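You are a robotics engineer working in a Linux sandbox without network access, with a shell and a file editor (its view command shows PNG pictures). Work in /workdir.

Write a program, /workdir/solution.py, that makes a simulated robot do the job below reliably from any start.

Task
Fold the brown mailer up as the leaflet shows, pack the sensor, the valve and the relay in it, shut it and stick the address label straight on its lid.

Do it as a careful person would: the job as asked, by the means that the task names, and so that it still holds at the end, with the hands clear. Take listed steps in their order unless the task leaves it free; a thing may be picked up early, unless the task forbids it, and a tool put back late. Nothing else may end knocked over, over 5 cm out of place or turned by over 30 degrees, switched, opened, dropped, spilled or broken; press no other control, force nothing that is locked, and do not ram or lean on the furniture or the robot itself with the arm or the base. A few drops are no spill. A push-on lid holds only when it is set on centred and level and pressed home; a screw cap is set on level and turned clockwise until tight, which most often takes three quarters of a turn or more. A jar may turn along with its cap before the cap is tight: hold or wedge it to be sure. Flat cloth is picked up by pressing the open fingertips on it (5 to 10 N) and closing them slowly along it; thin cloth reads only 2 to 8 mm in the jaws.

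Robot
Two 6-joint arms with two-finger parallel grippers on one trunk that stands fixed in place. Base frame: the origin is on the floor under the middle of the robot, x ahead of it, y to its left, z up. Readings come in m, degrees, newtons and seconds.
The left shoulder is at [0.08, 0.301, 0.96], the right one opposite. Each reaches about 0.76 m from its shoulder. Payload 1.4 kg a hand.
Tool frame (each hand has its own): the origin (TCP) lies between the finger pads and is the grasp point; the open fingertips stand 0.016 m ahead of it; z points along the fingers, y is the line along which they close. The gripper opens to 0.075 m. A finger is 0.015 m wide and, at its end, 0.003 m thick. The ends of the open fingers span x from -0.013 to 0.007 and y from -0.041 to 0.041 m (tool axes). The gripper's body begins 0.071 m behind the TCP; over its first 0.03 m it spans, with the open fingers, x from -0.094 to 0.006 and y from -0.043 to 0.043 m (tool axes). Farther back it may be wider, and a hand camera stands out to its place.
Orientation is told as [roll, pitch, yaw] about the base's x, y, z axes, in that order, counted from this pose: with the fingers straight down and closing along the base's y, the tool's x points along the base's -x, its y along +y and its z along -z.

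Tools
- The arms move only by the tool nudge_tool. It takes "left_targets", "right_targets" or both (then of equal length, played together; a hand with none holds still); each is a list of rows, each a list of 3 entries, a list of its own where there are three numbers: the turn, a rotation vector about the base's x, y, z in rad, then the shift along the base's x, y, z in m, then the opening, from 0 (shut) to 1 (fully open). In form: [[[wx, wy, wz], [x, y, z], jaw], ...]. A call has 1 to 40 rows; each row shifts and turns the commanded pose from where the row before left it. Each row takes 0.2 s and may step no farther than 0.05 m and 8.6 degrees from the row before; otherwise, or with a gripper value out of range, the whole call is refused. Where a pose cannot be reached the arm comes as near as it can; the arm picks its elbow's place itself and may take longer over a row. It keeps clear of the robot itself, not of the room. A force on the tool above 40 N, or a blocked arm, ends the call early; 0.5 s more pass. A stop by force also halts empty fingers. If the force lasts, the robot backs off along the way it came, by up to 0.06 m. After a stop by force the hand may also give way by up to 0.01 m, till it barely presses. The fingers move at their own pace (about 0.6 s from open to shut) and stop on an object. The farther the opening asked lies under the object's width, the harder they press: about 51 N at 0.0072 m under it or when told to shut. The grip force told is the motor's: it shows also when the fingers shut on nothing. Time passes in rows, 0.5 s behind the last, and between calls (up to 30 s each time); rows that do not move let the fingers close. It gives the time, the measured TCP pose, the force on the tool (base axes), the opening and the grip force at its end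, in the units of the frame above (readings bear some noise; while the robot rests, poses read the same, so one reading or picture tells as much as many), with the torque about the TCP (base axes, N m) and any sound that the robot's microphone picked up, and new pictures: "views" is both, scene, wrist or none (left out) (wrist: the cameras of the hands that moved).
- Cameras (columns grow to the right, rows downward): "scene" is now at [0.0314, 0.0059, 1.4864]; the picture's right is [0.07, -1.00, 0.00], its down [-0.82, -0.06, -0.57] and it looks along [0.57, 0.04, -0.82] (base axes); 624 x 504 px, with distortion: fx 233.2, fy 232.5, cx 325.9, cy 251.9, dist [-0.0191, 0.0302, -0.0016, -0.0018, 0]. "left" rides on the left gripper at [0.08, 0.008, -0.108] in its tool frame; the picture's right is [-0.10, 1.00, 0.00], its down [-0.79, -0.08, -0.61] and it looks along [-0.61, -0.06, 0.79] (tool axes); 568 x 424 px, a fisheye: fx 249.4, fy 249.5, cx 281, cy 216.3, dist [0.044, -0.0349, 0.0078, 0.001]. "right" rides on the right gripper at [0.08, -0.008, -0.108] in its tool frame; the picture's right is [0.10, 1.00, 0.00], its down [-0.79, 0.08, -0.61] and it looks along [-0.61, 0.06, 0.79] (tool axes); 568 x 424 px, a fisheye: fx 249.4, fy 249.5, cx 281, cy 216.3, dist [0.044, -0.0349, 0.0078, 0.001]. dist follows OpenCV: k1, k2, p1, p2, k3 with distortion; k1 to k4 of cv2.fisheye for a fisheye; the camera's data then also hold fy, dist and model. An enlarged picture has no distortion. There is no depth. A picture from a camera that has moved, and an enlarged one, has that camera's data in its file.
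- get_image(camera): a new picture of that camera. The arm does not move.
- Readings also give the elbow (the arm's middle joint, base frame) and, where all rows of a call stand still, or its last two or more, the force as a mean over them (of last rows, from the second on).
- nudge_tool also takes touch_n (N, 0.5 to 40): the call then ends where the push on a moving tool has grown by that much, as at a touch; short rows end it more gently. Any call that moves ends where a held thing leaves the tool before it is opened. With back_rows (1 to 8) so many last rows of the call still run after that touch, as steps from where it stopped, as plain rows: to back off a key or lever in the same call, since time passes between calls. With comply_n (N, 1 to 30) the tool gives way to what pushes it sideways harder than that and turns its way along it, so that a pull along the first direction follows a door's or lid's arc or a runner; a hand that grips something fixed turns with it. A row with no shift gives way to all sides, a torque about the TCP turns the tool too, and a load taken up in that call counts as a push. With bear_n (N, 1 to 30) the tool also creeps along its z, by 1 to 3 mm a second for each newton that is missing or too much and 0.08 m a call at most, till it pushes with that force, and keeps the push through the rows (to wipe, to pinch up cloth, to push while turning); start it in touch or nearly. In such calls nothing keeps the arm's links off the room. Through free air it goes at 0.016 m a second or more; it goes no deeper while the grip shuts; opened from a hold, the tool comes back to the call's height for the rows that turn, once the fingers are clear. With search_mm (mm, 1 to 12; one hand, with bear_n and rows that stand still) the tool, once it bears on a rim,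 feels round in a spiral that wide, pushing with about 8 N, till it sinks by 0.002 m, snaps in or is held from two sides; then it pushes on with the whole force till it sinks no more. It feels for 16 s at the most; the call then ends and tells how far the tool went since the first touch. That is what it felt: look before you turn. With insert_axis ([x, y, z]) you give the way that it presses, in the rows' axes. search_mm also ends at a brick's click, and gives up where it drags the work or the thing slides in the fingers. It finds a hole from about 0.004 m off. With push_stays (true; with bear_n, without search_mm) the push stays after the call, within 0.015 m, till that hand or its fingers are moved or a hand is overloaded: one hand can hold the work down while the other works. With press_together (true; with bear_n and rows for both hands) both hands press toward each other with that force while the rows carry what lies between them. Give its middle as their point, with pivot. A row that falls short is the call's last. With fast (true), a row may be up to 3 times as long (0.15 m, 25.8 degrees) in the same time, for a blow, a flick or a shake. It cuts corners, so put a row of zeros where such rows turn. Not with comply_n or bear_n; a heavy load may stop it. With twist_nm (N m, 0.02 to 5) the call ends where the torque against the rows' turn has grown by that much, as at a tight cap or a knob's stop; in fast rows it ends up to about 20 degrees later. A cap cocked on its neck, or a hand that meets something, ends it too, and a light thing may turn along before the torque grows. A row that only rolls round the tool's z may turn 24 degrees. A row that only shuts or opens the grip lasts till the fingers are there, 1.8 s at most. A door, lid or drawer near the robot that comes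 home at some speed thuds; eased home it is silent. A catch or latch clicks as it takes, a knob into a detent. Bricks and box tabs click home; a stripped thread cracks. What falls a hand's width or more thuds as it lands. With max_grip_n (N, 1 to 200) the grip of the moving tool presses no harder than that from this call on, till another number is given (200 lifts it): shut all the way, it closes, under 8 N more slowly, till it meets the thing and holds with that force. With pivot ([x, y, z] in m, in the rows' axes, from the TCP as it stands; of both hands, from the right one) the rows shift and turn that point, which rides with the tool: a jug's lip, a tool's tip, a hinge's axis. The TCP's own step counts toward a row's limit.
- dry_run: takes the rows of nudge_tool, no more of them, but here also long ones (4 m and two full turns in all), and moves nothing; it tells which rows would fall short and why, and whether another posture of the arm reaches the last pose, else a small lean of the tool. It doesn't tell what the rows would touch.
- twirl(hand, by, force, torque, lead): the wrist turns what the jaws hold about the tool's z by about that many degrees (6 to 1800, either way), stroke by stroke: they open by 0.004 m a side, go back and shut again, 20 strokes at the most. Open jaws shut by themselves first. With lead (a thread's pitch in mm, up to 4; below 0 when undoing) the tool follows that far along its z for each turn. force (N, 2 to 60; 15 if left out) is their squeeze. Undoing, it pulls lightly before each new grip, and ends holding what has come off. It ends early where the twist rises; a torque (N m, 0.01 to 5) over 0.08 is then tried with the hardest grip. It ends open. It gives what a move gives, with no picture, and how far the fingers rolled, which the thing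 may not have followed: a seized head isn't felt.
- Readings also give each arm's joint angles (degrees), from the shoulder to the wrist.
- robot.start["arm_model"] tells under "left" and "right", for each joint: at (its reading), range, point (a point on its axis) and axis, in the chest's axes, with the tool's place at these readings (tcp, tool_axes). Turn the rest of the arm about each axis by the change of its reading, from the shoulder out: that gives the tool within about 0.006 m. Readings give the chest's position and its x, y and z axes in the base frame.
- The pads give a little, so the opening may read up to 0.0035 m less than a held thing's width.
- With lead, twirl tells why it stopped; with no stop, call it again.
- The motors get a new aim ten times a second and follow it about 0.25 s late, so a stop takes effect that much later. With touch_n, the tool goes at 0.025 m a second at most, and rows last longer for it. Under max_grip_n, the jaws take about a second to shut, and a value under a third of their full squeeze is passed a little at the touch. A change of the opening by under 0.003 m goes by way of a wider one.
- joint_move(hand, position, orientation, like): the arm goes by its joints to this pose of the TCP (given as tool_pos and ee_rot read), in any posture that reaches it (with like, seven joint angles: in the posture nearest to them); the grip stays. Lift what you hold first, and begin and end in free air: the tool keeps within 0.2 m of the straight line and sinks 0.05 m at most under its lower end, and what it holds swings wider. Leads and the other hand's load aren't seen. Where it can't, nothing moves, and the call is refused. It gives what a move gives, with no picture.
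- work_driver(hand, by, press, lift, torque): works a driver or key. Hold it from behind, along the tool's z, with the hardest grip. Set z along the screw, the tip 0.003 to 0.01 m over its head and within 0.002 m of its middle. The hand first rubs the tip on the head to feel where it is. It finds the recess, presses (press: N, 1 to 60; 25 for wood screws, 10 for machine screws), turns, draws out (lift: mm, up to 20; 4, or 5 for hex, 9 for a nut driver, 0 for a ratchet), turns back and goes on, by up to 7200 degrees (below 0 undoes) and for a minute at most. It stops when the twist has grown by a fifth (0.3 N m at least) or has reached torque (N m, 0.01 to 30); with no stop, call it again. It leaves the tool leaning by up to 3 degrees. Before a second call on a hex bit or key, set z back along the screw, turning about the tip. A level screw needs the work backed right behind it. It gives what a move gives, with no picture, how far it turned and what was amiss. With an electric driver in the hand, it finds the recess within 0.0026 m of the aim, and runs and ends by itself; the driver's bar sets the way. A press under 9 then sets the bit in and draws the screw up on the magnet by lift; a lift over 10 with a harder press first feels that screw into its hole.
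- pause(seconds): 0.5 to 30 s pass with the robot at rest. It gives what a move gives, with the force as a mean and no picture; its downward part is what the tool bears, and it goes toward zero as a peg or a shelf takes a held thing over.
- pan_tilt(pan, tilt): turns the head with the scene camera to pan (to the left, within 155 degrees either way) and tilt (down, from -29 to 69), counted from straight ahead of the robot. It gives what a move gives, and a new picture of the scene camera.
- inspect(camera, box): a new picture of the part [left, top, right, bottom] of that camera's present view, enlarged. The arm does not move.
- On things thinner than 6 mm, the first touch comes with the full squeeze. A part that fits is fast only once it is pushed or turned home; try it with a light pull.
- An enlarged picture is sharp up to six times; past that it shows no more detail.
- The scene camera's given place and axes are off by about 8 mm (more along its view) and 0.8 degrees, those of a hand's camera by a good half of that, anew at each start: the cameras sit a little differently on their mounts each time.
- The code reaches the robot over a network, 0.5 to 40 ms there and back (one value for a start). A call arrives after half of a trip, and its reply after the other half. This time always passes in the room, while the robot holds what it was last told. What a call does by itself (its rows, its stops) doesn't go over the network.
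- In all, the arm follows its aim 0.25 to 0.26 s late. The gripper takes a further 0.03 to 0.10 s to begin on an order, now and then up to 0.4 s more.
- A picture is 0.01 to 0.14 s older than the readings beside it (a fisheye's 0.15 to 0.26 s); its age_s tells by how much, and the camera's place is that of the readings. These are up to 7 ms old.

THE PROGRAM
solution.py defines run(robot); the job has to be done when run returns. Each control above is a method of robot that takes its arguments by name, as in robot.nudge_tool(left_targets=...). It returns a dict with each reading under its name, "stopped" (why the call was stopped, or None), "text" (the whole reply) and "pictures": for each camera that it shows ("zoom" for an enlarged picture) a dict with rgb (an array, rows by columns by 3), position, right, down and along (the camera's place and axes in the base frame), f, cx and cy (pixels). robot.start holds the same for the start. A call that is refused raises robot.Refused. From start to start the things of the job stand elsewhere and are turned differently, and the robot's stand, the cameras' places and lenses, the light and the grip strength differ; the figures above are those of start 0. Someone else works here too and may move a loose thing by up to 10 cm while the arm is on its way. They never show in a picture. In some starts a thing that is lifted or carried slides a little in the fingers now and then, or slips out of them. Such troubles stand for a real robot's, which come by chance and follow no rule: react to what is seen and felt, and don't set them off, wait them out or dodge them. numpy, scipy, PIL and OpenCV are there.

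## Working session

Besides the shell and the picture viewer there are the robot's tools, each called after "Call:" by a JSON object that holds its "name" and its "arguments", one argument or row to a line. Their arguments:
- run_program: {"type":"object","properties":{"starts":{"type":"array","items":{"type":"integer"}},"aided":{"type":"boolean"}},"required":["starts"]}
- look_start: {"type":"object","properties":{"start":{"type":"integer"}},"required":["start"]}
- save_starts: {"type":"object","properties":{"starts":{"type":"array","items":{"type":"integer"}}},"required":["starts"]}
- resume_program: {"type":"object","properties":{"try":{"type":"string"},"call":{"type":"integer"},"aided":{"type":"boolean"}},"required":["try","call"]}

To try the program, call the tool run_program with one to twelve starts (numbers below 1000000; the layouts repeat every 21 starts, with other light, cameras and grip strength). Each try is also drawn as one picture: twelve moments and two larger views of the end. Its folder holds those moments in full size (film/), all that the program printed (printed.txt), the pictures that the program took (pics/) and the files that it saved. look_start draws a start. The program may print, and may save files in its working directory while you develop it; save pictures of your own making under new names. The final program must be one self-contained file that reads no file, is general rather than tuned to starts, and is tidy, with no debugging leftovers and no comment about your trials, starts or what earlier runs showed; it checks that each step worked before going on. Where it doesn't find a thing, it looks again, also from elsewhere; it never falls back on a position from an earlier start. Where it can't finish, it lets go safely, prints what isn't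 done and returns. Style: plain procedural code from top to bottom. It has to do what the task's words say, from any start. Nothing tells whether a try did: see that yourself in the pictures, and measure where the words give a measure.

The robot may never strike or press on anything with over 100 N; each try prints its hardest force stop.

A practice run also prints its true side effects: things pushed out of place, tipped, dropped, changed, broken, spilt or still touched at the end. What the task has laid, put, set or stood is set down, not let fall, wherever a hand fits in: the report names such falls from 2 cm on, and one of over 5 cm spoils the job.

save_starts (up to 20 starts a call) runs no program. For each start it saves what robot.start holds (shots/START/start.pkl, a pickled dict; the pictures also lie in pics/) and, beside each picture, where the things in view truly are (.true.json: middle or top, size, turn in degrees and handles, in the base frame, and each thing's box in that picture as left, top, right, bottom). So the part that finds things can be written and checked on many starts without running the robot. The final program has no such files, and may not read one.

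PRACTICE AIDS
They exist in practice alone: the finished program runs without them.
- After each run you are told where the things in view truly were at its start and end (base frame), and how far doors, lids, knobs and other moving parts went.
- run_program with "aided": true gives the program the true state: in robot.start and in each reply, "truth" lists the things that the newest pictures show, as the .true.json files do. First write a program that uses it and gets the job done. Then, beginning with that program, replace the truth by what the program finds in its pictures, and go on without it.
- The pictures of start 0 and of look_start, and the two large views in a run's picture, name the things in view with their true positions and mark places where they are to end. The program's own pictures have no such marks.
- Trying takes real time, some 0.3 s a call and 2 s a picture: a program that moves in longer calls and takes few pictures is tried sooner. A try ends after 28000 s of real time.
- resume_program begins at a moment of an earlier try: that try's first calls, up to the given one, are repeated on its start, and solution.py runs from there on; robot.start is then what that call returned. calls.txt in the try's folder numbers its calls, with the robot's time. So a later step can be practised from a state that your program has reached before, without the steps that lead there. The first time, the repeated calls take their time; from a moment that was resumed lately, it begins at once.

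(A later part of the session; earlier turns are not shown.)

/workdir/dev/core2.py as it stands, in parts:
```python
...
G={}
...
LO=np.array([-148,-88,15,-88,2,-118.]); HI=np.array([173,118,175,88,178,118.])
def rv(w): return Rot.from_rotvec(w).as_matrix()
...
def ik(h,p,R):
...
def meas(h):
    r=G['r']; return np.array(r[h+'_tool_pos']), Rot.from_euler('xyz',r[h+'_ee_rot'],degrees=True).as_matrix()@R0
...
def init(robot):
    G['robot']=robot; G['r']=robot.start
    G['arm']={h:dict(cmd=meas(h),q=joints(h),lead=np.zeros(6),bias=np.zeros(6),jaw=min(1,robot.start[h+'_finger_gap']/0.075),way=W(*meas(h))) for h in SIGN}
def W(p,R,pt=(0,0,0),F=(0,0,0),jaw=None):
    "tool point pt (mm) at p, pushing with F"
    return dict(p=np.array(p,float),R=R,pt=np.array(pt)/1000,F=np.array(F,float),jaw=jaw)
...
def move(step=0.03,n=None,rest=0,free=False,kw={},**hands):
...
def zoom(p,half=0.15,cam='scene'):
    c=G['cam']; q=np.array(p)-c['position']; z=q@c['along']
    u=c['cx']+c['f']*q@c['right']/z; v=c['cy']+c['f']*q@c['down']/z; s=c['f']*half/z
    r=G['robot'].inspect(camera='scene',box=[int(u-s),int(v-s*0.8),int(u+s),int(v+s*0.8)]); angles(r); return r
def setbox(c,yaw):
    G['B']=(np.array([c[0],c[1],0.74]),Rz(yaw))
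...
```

```bash
cd /workdir; ls; ls dev runs shots; cat dev/core2.py; cat dev/e5.py
```

```text
dev
pics
runs
scratch
shots
solution.py
start0
dev:
core0.py
core1.py
core2.py
e1.py
e2.py
e3.py
e4.py
e5.py
e6.py
fit1.py
kin.py
mont.py
rect.py

runs:
002_start0
003_start1
004_start1
005_start1
006_start1
007_start1
008_start1
009_start1
010_start1
011_start0
011_start1
012_start1
013_start1
014_start1
015_start1
016_start1
017_start1

shots:
0
1
10
11
12
13
14
15
16
17
18
19
2
3
4
5
6
7
8
9
import numpy as np, json, time, pickle
import cv2
from scipy.spatial.transform import Rotation as Rot
np.set_printoptions(precision=4,suppress=True,linewidth=200)
R0=np.diag([-1.,1,-1])
G={}
SIGN={'left':1,'right':-1}
KP=np.radians([80,80,80,10,10,10.])
BAND=np.array([0.35,1.15,0.9,0.85,0.65,0.62])
LO=np.array([-148,-88,15,-88,2,-118.]); HI=np.array([173,118,175,88,178,118.])
def rv(w): return Rot.from_rotvec(w).as_matrix()
def sd(a): return np.sin(np.radians(a))
def cd(a): return np.cos(np.radians(a))
def Rx(a): c,s=cd(a),sd(a); return np.array([[1,0,0],[0,c,-s],[0,s,c]])
def Ry(a): c,s=cd(a),sd(a); return np.array([[c,0,s],[0,1,0],[-s,0,c]])
def Rz(a): c,s=cd(a),sd(a); return np.array([[c,-s,0],[s,c,0],[0,0,1]])
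def chain(h,q):
    s=SIGN[h]; A=Rz(-s*q[0]); p1=np.array([0.06,0.3*s,0.96]); p2=p1+A@[0.02,0,0]
    p3=p2+A@Ry(q[1])@[0,0,0.264]; p4=p3+A@Ry(q[1]+q[2]-90)@[0.245,0,0.06]
    C=A@Ry(q[1]+q[2]+q[3]-180); w=p4+C@[0,0,-0.074]
    R=C@Rx(s*(q[4]-90))@Rz(s*q[5])@R0
    return np.array([p1,p2,p3,p4,w,w]),np.array([[0,0,-s],A[:,1],A[:,1],A[:,1],s*C[:,0],-s*R[:,2]]),w+R@[0.044,0,0.1663],R
def fk(h,q): return chain(h,q)[2:]
def ik(h,p,R):
    s=SIGN[h]; w=p-R@[0.044,0,0.1663]-[0.06,0.3*s,0.96]
    yaw=np.degrees(np.arctan2(w[1],w[0]))
    b,a,c=Rot.from_matrix(Rz(-yaw)@R@R0).as_euler('YXZ',degrees=True)
    v=Rz(-yaw)@w-[0.02,0,0]-Ry(b)@[0,0,-0.074]
    d=np.hypot(v[0],v[2]); L=np.hypot(0.245,0.06)
    e=np.degrees(np.arccos(np.clip((d*d-0.264**2-L*L)/(2*0.264*L),-1,1)))
    q2=np.degrees(np.arctan2(v[0],v[2])-np.arctan2(L*sd(e),0.264+L*cd(e)))
    q3=e+np.degrees(np.arctan2(0.06,0.245))
    return np.array([-s*yaw,q2,q3,b+180-q2-q3,s*a+90,s*c])
def meas(h):
    r=G['r']; return np.array(r[h+'_tool_pos']), Rot.from_euler('xyz',r[h+'_ee_rot'],degrees=True).as_matrix()@R0
def joints(h): return ik(h,*meas(h))
def init(robot):
    G['robot']=robot; G['r']=robot.start
    G['arm']={h:dict(cmd=meas(h),q=joints(h),lead=np.zeros(6),bias=np.zeros(6),jaw=min(1,robot.start[h+'_finger_gap']/0.075),way=W(*meas(h))) for h in SIGN}
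def W(p,R,pt=(0,0,0),F=(0,0,0),jaw=None):
    "tool point pt (mm) at p, pushing with F"
    return dict(p=np.array(p,float),R=R,pt=np.array(pt)/1000,F=np.array(F,float),jaw=jaw)
def sample(h,ways,step,n=None):
    a=G['arm'][h]['way']; out=[]
    for b in ways:
        pa=a['p']+a['R']@(b['pt']-a['pt']); w=Rot.from_matrix(b['R']@a['R'].T).as_rotvec()
        k=n or int(max(np.linalg.norm(b['p']-pa)/step,np.linalg.norm(w)/min(0.1,step*10),np.linalg.norm(b['F']-a['F'])/2.5))+1
        for t in np.arange(1,k+1)/k:
            out.append(dict(p=pa+(b['p']-pa)*t,R=rv(w*t)@a['R'],pt=b['pt'],F=a['F']+(b['F']-a['F'])*t,jaw=b['jaw']))
        a=b
    return out
def rows_for(h,ways):
    A=G['arm'][h]; rows=[]
    for w in ways:
        q=ik(h,w['p']-w['R']@w['pt'],w['R'])
        if (q<LO).any() or (q>HI).any(): print('  LIMIT',h,q.round(0))
        A['lead']=np.clip(A['lead']+8*(q-A['q']),-BAND,BAND); A['q']=q
        P,ax,_,_=chain(h,q); A['load']=np.cross(ax,w['p']-P)@w['F']/KP
        c=fk(h,q+A['lead']+A['bias']+A['load'])
        if w['jaw'] is not None: A['jaw']=w['jaw']
        d=c[0]-A['cmd'][0]; t=Rot.from_matrix(c[1]@A['cmd'][1].T).as_rotvec()
        k=int(max(np.linalg.norm(d)/0.049,np.linalg.norm(t)/0.149))+1
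        rows+=[[list(t/k),list(d/k),A['jaw']]]*k; A['cmd']=c; A['way']=w
    return rows
def move(step=0.03,n=None,rest=0,free=False,kw={},**hands):
    S={h:sample(h,w,step,n) for h,w in hands.items()}
    rows={h:rows_for(h,S[h]) for h in S}; N=max(len(x) for x in rows.values())+rest
    for h in rows: rows[h]+=[[[0,0,0],[0,0,0],G['arm'][h]['jaw']]]*(N-len(rows[h]))
    for i in range(0,N,40):
        G['r']=r=G['robot'].nudge_tool(**{h+'_targets':rows[h][i:i+40] for h in rows},**kw); G['calls']=G.get('calls',0)+1
        ex=[l for l in r['text'].split('\n') if not l.startswith(('left_','right_','time','chest','head','left joints','right joints'))]
        if ex or r['stopped']: print('  !',r['stopped'],ex)
        if r['stopped'] or 'out of reach' in r['text']: raise RuntimeError('stopped')
    if free:
        for h in rows:
            A=G['arm'][h]; A['bias']=np.clip(A['bias']+0.8*(A['q']-joints(h)),-0.8,0.8)
    return r
def err(h):
    w=G['arm'][h]['way']; p,R=meas(h); return p+R@w['pt']-w['p']
def rep(h,tag='',end='\n'):
    w=G['arm'][h]['way']; print(tag,h[0],'at',inB(w['p']+err(h)),'err',(G['B'][1].T@err(h)*1000).round(1),'F',(G['B'][1].T@G['r'][h+'_contact_force']).round(1),'t',G['r']['time'],end=end)
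def truth(r):
    return {t['name'].replace('brown mailer ',''):t for t in r.get('truth',[])}
def angles(r):
    T=truth(r); print('   ',{k:v['now'] for k,v in T.items() if 'now' in v and abs(v['now'])>0.5},[(T[k]['centre'],T[k]['yaw'],T[k]['tilt']) for k in T if k=='brown mailer'])
def zoom(p,half=0.15,cam='scene'):
    c=G['cam']; q=np.array(p)-c['position']; z=q@c['along']
    u=c['cx']+c['f']*q@c['right']/z; v=c['cy']+c['f']*q@c['down']/z; s=c['f']*half/z
    r=G['robot'].inspect(camera='scene',box=[int(u-s),int(v-s*0.8),int(u+s),int(v+s*0.8)]); angles(r); return r
def setbox(c,yaw):
    G['B']=(np.array([c[0],c[1],0.74]),Rz(yaw))
def B(x,y,z): return G['B'][0]+G['B'][1]@np.array([x,y,z])/1000
def V(x,y,z): return G['B'][1]@np.array([x,y,z])
def inB(p): return (G['B'][1].T@(p-G['B'][0])*1000).round(1)
def tool(z,y):
    z=np.array(z,float); z/=np.linalg.norm(z); y=np.array(y,float); y=y-z*(y@z); y/=np.linalg.norm(y)
    return G['B'][1]@np.column_stack([np.cross(y,z),y,z])
def run(robot):
    init(robot); G['cam']=robot.start['pictures']['scene']
    setbox([0.411,0.009],-79)
    Rr=tool([-sd(35),0,-cd(35)],[0,-1,0]); tr=[3,0,16]
    lean=3; Y=-88
    R=tool([sd(lean),0,-cd(lean)],[-1,0,0]); tip=[3,37.5,16]
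    def z(): r=robot.inspect(camera='left',box=[200,80,440,260]); angles(r); return r
    move(right=[W(B(70,Y,120),Rr,tr,jaw=0),W(B(70,Y,30),Rr,tr)],left=[W(B(-155,Y,80),R,tip,jaw=1),W(B(-155,Y,30),R,tip)],rest=1)
    move(right=[W(B(70,Y,15),Rr,tr)],left=[W(B(-155,Y,15),R,tip)],step=0.005,free=True)
    move(right=[W(B(70,Y,3),Rr,tr),W(B(70,Y,3),Rr,tr,V(-2,0,-12))],left=[W(B(-155,Y,0),R,tip),W(B(-155,Y,0),R,tip,V(0,0,-1))],step=0.005)
    z0=inB(G['arm']['left']['way']['p']+err('left'))[2]
    def rad(a,f): return W(B(-90-52*cd(a),Y,z0+52*sd(a)),R,tip,V(f*cd(a),0,-f*sd(a)+0.5))
    for f in (7,4):
        move(left=[W(B(-155,Y,z0),R,tip,V(2,0,-2)),W(B(-142,Y,z0),R,tip,V(3,0,-2)),W(B(-142,Y,z0),R,tip,V(f,0,-2))],step=0.003); rep('left','in')
        for a in (10,20,30,45):
            move(left=[rad(a,f)],step=0.004); rep('left',a,''); r=z()
        move(left=[W(B(-135,Y,60),R,tip),W(B(-160,Y,30),R,tip),W(B(-155,Y,0),R,tip)],step=0.01); rep('left','free',''); r=z()
        if truth(r)['left front ear']['now']>10: break
    else: return
    def arc(a,r=42): return W(B(-90-r*cd(a),Y,2+r*sd(a)),R,tip)
    for top in (70,90,120,150,190):
        move(left=[W(B(-138,Y,4),R,tip)]+[arc(a) for a in range(20,top+1,10)],step=0.008); rep('left',top,''); z()
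        move(left=[arc(a) for a in range(top,9,-10)],step=0.01); rep('left','free',''); z()
    robot.pause(seconds=20); z()
    robot.pause(seconds=30); z()
```

View /workdir/start0/pics/000_scene.png

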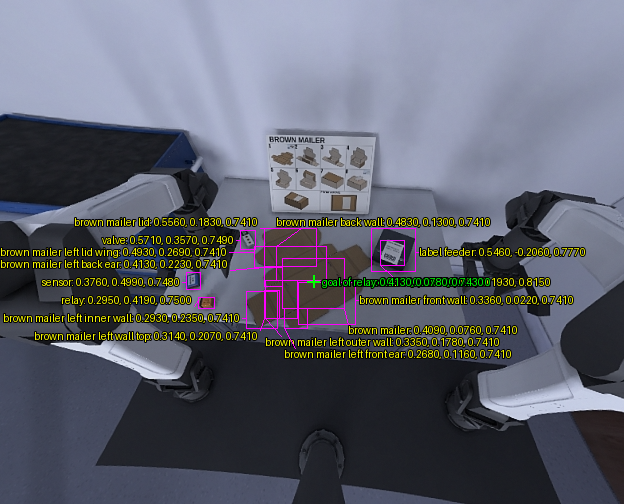

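```bash
cd /workdir; ls scratch pics runs/017_start1 runs/017_start1/film runs/002_start0/pics; cat shots/1/pics/000_scene.true.json | head -c 5000
```

```text
pics:

runs/002_start0/pics:
000_left.json
000_left.png
000_right.json
000_right.png
000_scene.json
000_scene.png
001_zoom.json
001_zoom.png
002_zoom.json
002_zoom.png
003_zoom.json
003_zoom.png
004_zoom.json
004_zoom.png
005_zoom.json
005_zoom.png
006_zoom.json
006_zoom.png
007_zoom.json
007_zoom.png
008_zoom.json
008_zoom.png

runs/017_start1:
calls.txt
film
film.png
pics
printed.txt
solution.py

runs/017_start1/film:
00_0s.png
01_5s.png
02_5s.png
03_11s.png
04_18s.png
05_26s.png
06_26s.png
07_31s.png
08_38s.png
09_47s.png
10_47s.png
11_47s.png

scratch:
all.png
leaf.png
m.png
rect.png
rect_raw.png
{"time_s": 0.0, "things": [{"name": "brown mailer", "centre": [0.411, 0.009, 0.741], "size": [0.186, 0.118, 0.003], "yaw": -79.0, "tilt": 0, "foot_top_z": [0.74, 0.743], "box": [296, 283, 363, 327]}, {"name": "sensor", "centre": [0.532, 0.277, 0.748], "size": [0.064, 0.042, 0.017], "yaw": 169.0, "tilt": 0, "foot_top_z": [0.74, 0.757], "box": [241, 257, 258, 275]}, {"name": "brown mailer inside", "top": [0.415, 0.01, 0.743], "size": [0.142, 0.091], "yaw": -79.0}, {"name": "valve", "centre": [0.412, 0.402, 0.749], "size": [0.084, 0.027, 0.018], "yaw": -170.0, "tilt": 0, "foot_top_z": [0.74, 0.758], "box": [192, 285, 207, 312]}, {"name": "relay", "centre": [0.496, 0.401, 0.75], "size": [0.042, 0.028, 0.021], "yaw": -95.0, "tilt": 0, "foot_top_z": [0.74, 0.761], "box": [205, 269, 216, 280]}, {"name": "address label", "centre": [0.513, -0.358, 0.815], "size": [0.06, 0.09, 0.0], "yaw": -112.0, "tilt": 0, "foot_top_z": [0.814, 0.816], "box": [438, 253, 464, 282]}, {"name": "brown mailer left inner wall", "centre": [0.375, 0.203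, 0.741], "handles": [[0.37, 0.227, 0.741]], "moves": "turns", "axis": [0.98, 0.18, 0.0], "pivot": [0.38, 0.171, 0.741], "now": 0.0, "shut_open": [90.0, 0.0], "box": [251, 294, 274, 331]}, {"name": "brown mailer left wall top", "centre": [0.381, 0.168, 0.741], "moves": "turns", "axis": [0.98, 0.18, 0.0], "pivot": [0.382, 0.165, 0.741], "now": 0.0, "shut_open": [90.0, 0.0], "box": [274, 294, 277, 330]}, {"name": "brown mailer left outer wall", "centre": [0.388, 0.133, 0.741], "moves": "turns", "axis": [0.98, 0.18, 0.0], "pivot": [0.394, 0.101, 0.741], "now": -0.0, "shut_open": [90.0, 0.0], "box": [275, 290, 299, 330]}, {"name": "brown mailer left front ear", "centre": [0.301, 0.107, 0.741], "handles": [[0.301, 0.128, 0.741]], "moves": "turns", "axis": [0.98, 0.18, 0.0], "pivot": [0.304, 0.081, 0.741], "now": -0.0, "shut_open": [90.0, 0.0], "box": [282, 327, 303, 350]}, {"name": "brown mailer left back ear", "centre": [0.478, 0.14, 0.741], "handles": [[0.47, 0.159, 0.741]], "moves": "turns", "axis": [0.98, 0.18, 0.0], "pivot": [0.485, 0.114, 0.741], "now": 0.0, "shut_open": [90.0, 0.0], "box": [279, 274, 297, 292]}, {"name": "label feeder", "centre": [0.548, -0.372, 0.777], "size": [0.12, 0.118, 0.075], "yaw": -112.0, "tilt": 0, "foot_top_z": [0.74, 0.815], "box": [424, 239, 475, 289]}, {"name": "brown mailer left lid wing", "centre": [0.57, 0.147, 0.741], "handles": [[0.577, 0.172, 0.741]], "moves": "turns", "axis": [0.98, 0.18, 0.0], "pivot": [0.572, 0.123, 0.741], "now": 0.0, "shut_open": [90.0, 0.0], "box": [280, 248, 299, 273]}, {"name": "brown mailer front wall", "centre": [0.321, -0.008, 0.741], "moves": "turns", "axis": [-0.18, 0.98, 0.0], "pivot": [0.353, -0.002, 0.741], "now": 0.0, "shut_open": [90.0, 0.0], "box": [300, 318, 368, 349]}, {"name": "brown mailer right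 inner wall", "centre": [0.447, -0.185, 0.741], "handles": [[0.451, -0.209, 0.741]], "moves": "turns", "axis": [-0.98, -0.18, 0.0], "pivot": [0.441, -0.153, 0.741], "now": 0.0, "shut_open": [90.0, 0.0], "box": [377, 280, 407, 314]}, {"name": "brown mailer back wall", "centre": [0.501, 0.026, 0.741], "moves": "turns", "axis": [0.18, -0.98, 0.0], "pivot": [0.469, 0.02, 0.741], "now": -0.0, "shut_open": [90.0, 0.0], "box": [296, 267, 354, 290]}]}
```

View /workdir/scratch/leaf.png

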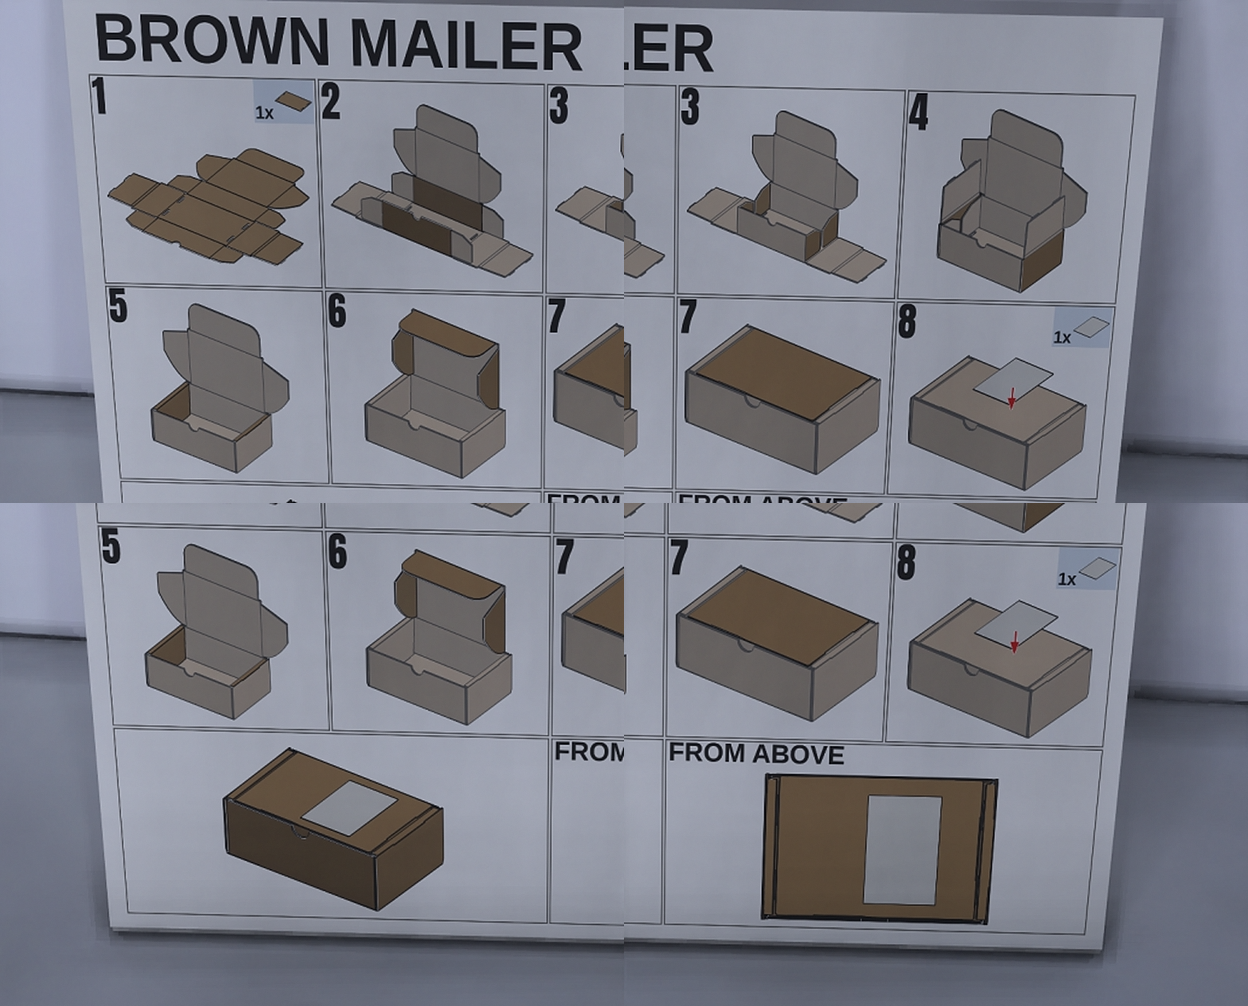

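View /workdir/runs/017_start1/film.png

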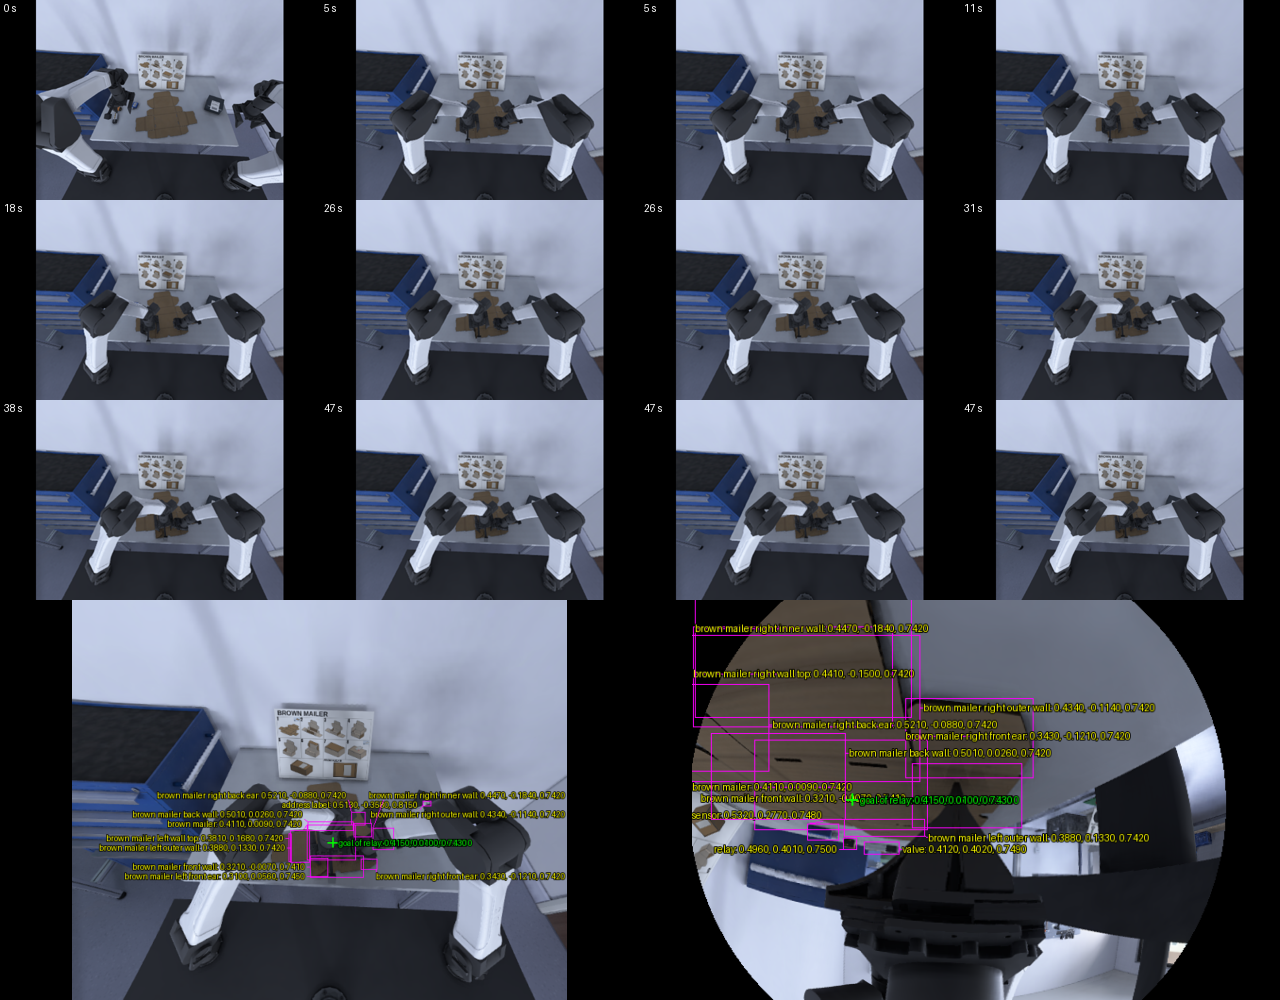

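View /workdir/scratch/rect.png

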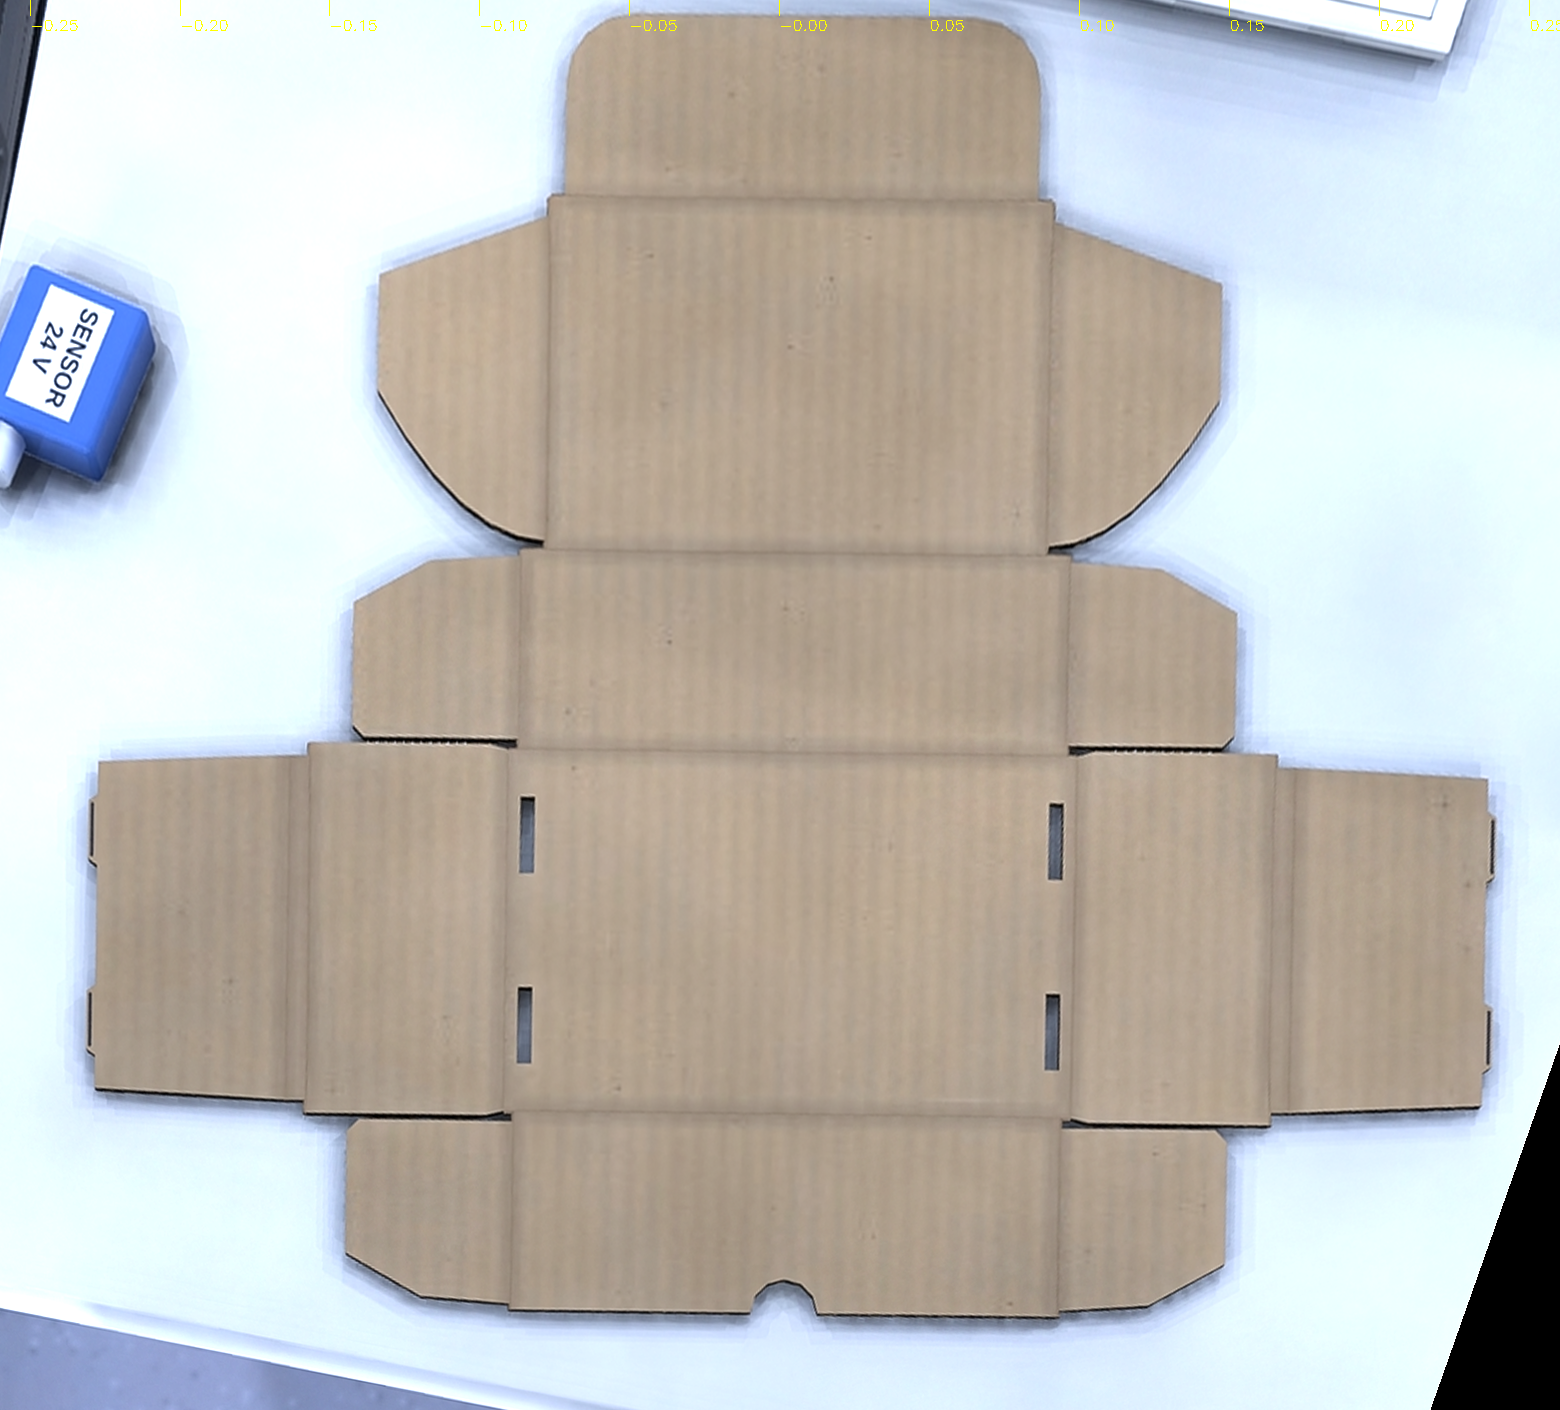

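```bash
cd /workdir
cat > dev/e7.py <<'E'
def run(robot):
    init(robot); c=G['cam']=robot.start['pictures']['scene']
    setbox([0.411,0.009],-79)
    P=np.array([0.33,-0.03,1.0]); log=[]
    d=P+[0,-0.09,0]-c['position']; d/=np.linalg.norm(d)
    z=np.array([0.15,1,0.]); z-=d*(z@d); z/=np.linalg.norm(z)
    for a,jaw in ((0,1),(0,0),(90,0),(90,1),(-90,0),(180,0)):
        y=rv(z*np.radians(a))@d; R=np.column_stack([np.cross(y,z),y,z])
        q=ik('right',P,R); print(a,q.round(0))
        if (q<LO).any() or (q>HI).any(): continue
        move(right=[W(P,R,jaw=jaw)],rest=4)
        p,Rm=meas('right')
        for cen,half in ((p-Rm[:,2]*0.1,0.2),(p-Rm[:,2]*0.03,0.08)):
            r=zoom(cen,half); log.append((p,Rm,r['pictures']['zoom'],a,jaw))
    pickle.dump(log,open('hand.pkl','wb'))
E
cat dev/core2.py dev/e7.py > solution.py
python3 - <<'E'
exec(open('/workdir/dev/core2.py').read())
P=np.array([0.33,-0.03,1.0]); d=P+[0,-0.09,0]-np.array([0.03,0,1.486]); d/=np.linalg.norm(d)
z=np.array([0.15,1,0.]); z-=d*(z@d); z/=np.linalg.norm(z)
for a in (0,90,-90,180):
    y=rv(z*np.radians(a))@d; R=np.column_stack([np.cross(y,z),y,z]); print(a,ik('right',P,R).round(0))
E
```

```text
0 [  30.    2.  162.  -65.   43. -130.]
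90 [ 29. -11. 152. -42.  42. -40.]
-90 [ 21.  14. 152. -64.  34. 138.]
180 [ 21.   2. 144. -44.  34.  48.]
```

```bash
cd /workdir; sed -i 's/((0,1),(0,0),(90,0),(90,1),(-90,0),(180,0))/((90,1),(90,0),(135,0),(180,0),(25,0))/' dev/e7.py; cat dev/core2.py dev/e7.py > solution.py
```

```text
(no output)
```

Call:
{"name": "run_program", "arguments": {
  "starts": [1],
  "aided": true
}}

```text
start 1: the program ran to its end; ended at 21 s after 15 calls; force stops 0; side effects: none; picture: runs/018_start1/film.png
truly, at the start (base frame, m): brown mailer middle [0.411, 0.009, 0.741], turned -79.0 degrees; sensor middle [0.532, 0.277, 0.748], turned 169.0 degrees; brown mailer inside top [0.415, 0.01, 0.743], turned -79.0 degrees; valve middle [0.412, 0.402, 0.749], turned -170.0 degrees; relay middle [0.496, 0.401, 0.75], turned -95.0 degrees; address label middle [0.513, -0.358, 0.815], turned -112.0 degrees; brown mailer left inner wall middle [0.375, 0.203, 0.741], turned to 0.0 degrees (shut 90.0, open 0.0); brown mailer left wall top middle [0.381, 0.168, 0.741], turned to 0.0 degrees (shut 90.0, open 0.0); brown mailer left outer wall middle [0.388, 0.133, 0.741], turned to -0.0 degrees (shut 90.0, open 0.0); brown mailer left front ear middle [0.301, 0.107, 0.741], turned to -0.0 degrees (shut 90.0, open 0.0); brown mailer left back ear middle [0.478, 0.14, 0.741], turned to 0.0 degrees (shut 90.0, open 0.0); label feeder middle [0.548, -0.372, 0.777], turned -112.0 degrees; brown mailer left lid wing middle [0.57, 0.147, 0.741], turned to 0.0 degrees (shut 90.0, open 0.0); brown mailer front wall middle [0.321, -0.008, 0.741], turned to 0.0 degrees (shut 90.0, open 0.0); brown mailer right inner wall middle [0.447, -0.185, 0.741], turned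 to 0.0 degrees (shut 90.0, open 0.0); brown mailer back wall middle [0.501, 0.026, 0.741], turned to -0.0 degrees (shut 90.0, open 0.0)
truly, at the end (base frame, m): brown mailer middle [0.411, 0.009, 0.741], turned -79.0 degrees; sensor middle [0.532, 0.277, 0.748], turned 169.0 degrees; brown mailer inside top [0.415, 0.01, 0.743], turned -79.0 degrees; valve middle [0.412, 0.402, 0.749], turned -170.0 degrees; relay middle [0.496, 0.401, 0.75], turned -95.0 degrees; address label middle [0.513, -0.358, 0.815], turned -112.0 degrees; brown mailer left inner wall middle [0.375, 0.203, 0.741], turned to 0.0 degrees (shut 90.0, open 0.0); brown mailer left wall top middle [0.381, 0.168, 0.741], turned to 0.0 degrees (shut 90.0, open 0.0); brown mailer left outer wall middle [0.388, 0.133, 0.741], turned to -0.0 degrees (shut 90.0, open 0.0); brown mailer front wall middle [0.321, -0.008, 0.741], turned to 0.0 degrees (shut 90.0, open 0.0); brown mailer left front ear middle [0.301, 0.107, 0.741], turned to -0.0 degrees (shut 90.0, open 0.0); brown mailer right front ear middle [0.343, -0.122, 0.741], turned to -0.0 degrees (shut 90.0, open 0.0); brown mailer left back ear middle [0.478, 0.14, 0.741], turned to 0.0 degrees (shut 90.0, open 0.0); brown mailer right outer wall middle [0.434, -0.115, 0.741], turned to -0.0 degrees (shut 90.0, open 0.0); brown mailer right wall top middle [0.44, -0.15, 0.741], turned to 0.0 degrees (shut 90.0, open 0.0); brown mailer back wall middle [0.501, 0.026, 0.741], turned to -0.0 degrees (shut 90.0, open 0.0)
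truly, parts that move: brown mailer left inner wall turns from 90 (shut) to 0 (open) degrees: 0 at the start, 0 to 0 on the way, 0 at the end; brown mailer left wall top turns from 90 (shut) to 0 (open) degrees: 0 at the start, 0 to 0 on the way, 0 at the end; brown mailer left outer wall turns from 90 (shut) to 0 (open) degrees: -0 at the start, -0 to -0 on the way, -0 at the end; brown mailer left front ear turns from 90 (shut) to 0 (open) degrees: -0 at the start, -0 to -0 on the way, -0 at the end; brown mailer left back ear turns from 90 (shut) to 0 (open) degrees: 0 at the start, 0 to 0 on the way, 0 at the end; brown mailer left lid wing turns from 90 (shut) to 0 (open) degrees: 0 at the start, 0 to 0 on the way, 0 at the end; brown mailer front wall turns from 90 (shut) to 0 (open) degrees: 0 at the start, 0 to 0 on the way, 0 at the end; brown mailer right inner wall turns from 90 (shut) to 0 (open) degrees: 0 at the start, 0 to 0 on the way, 0 at the end
90 [ 29. -12. 152. -41.  42. -40.]
    {} [([0.411, 0.009, 0.741], -79.0, 0)]
    {} [([0.411, 0.009, 0.741], -79.0, 0)]
90 [ 29. -12. 152. -41.  42. -40.]
    {} [([0.411, 0.009, 0.741], -79.0, 0)]
    {} [([0.411, 0.009, 0.741], -79.0, 0)]
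135 [ 25.  -6. 146. -39.  38.   4.]
    {} [([0.411, 0.009, 0.741], -79.0, 0)]
    {} [([0.411, 0.009, 0.741], -79.0, 0)]
180 [ 21.   2. 143. -44.  34.  48.]
    {} [([0.411, 0.009, 0.741], -79.0, 0)]
    {} [([0.411, 0.009, 0.741], -79.0, 0)]
25 [  32.   -5.  161.  -56.   45. -104.]
    {} [([0.411, 0.009, 0.741], -79.0, 0)]
    {} [([0.411, 0.009, 0.741], -79.0, 0)]
```

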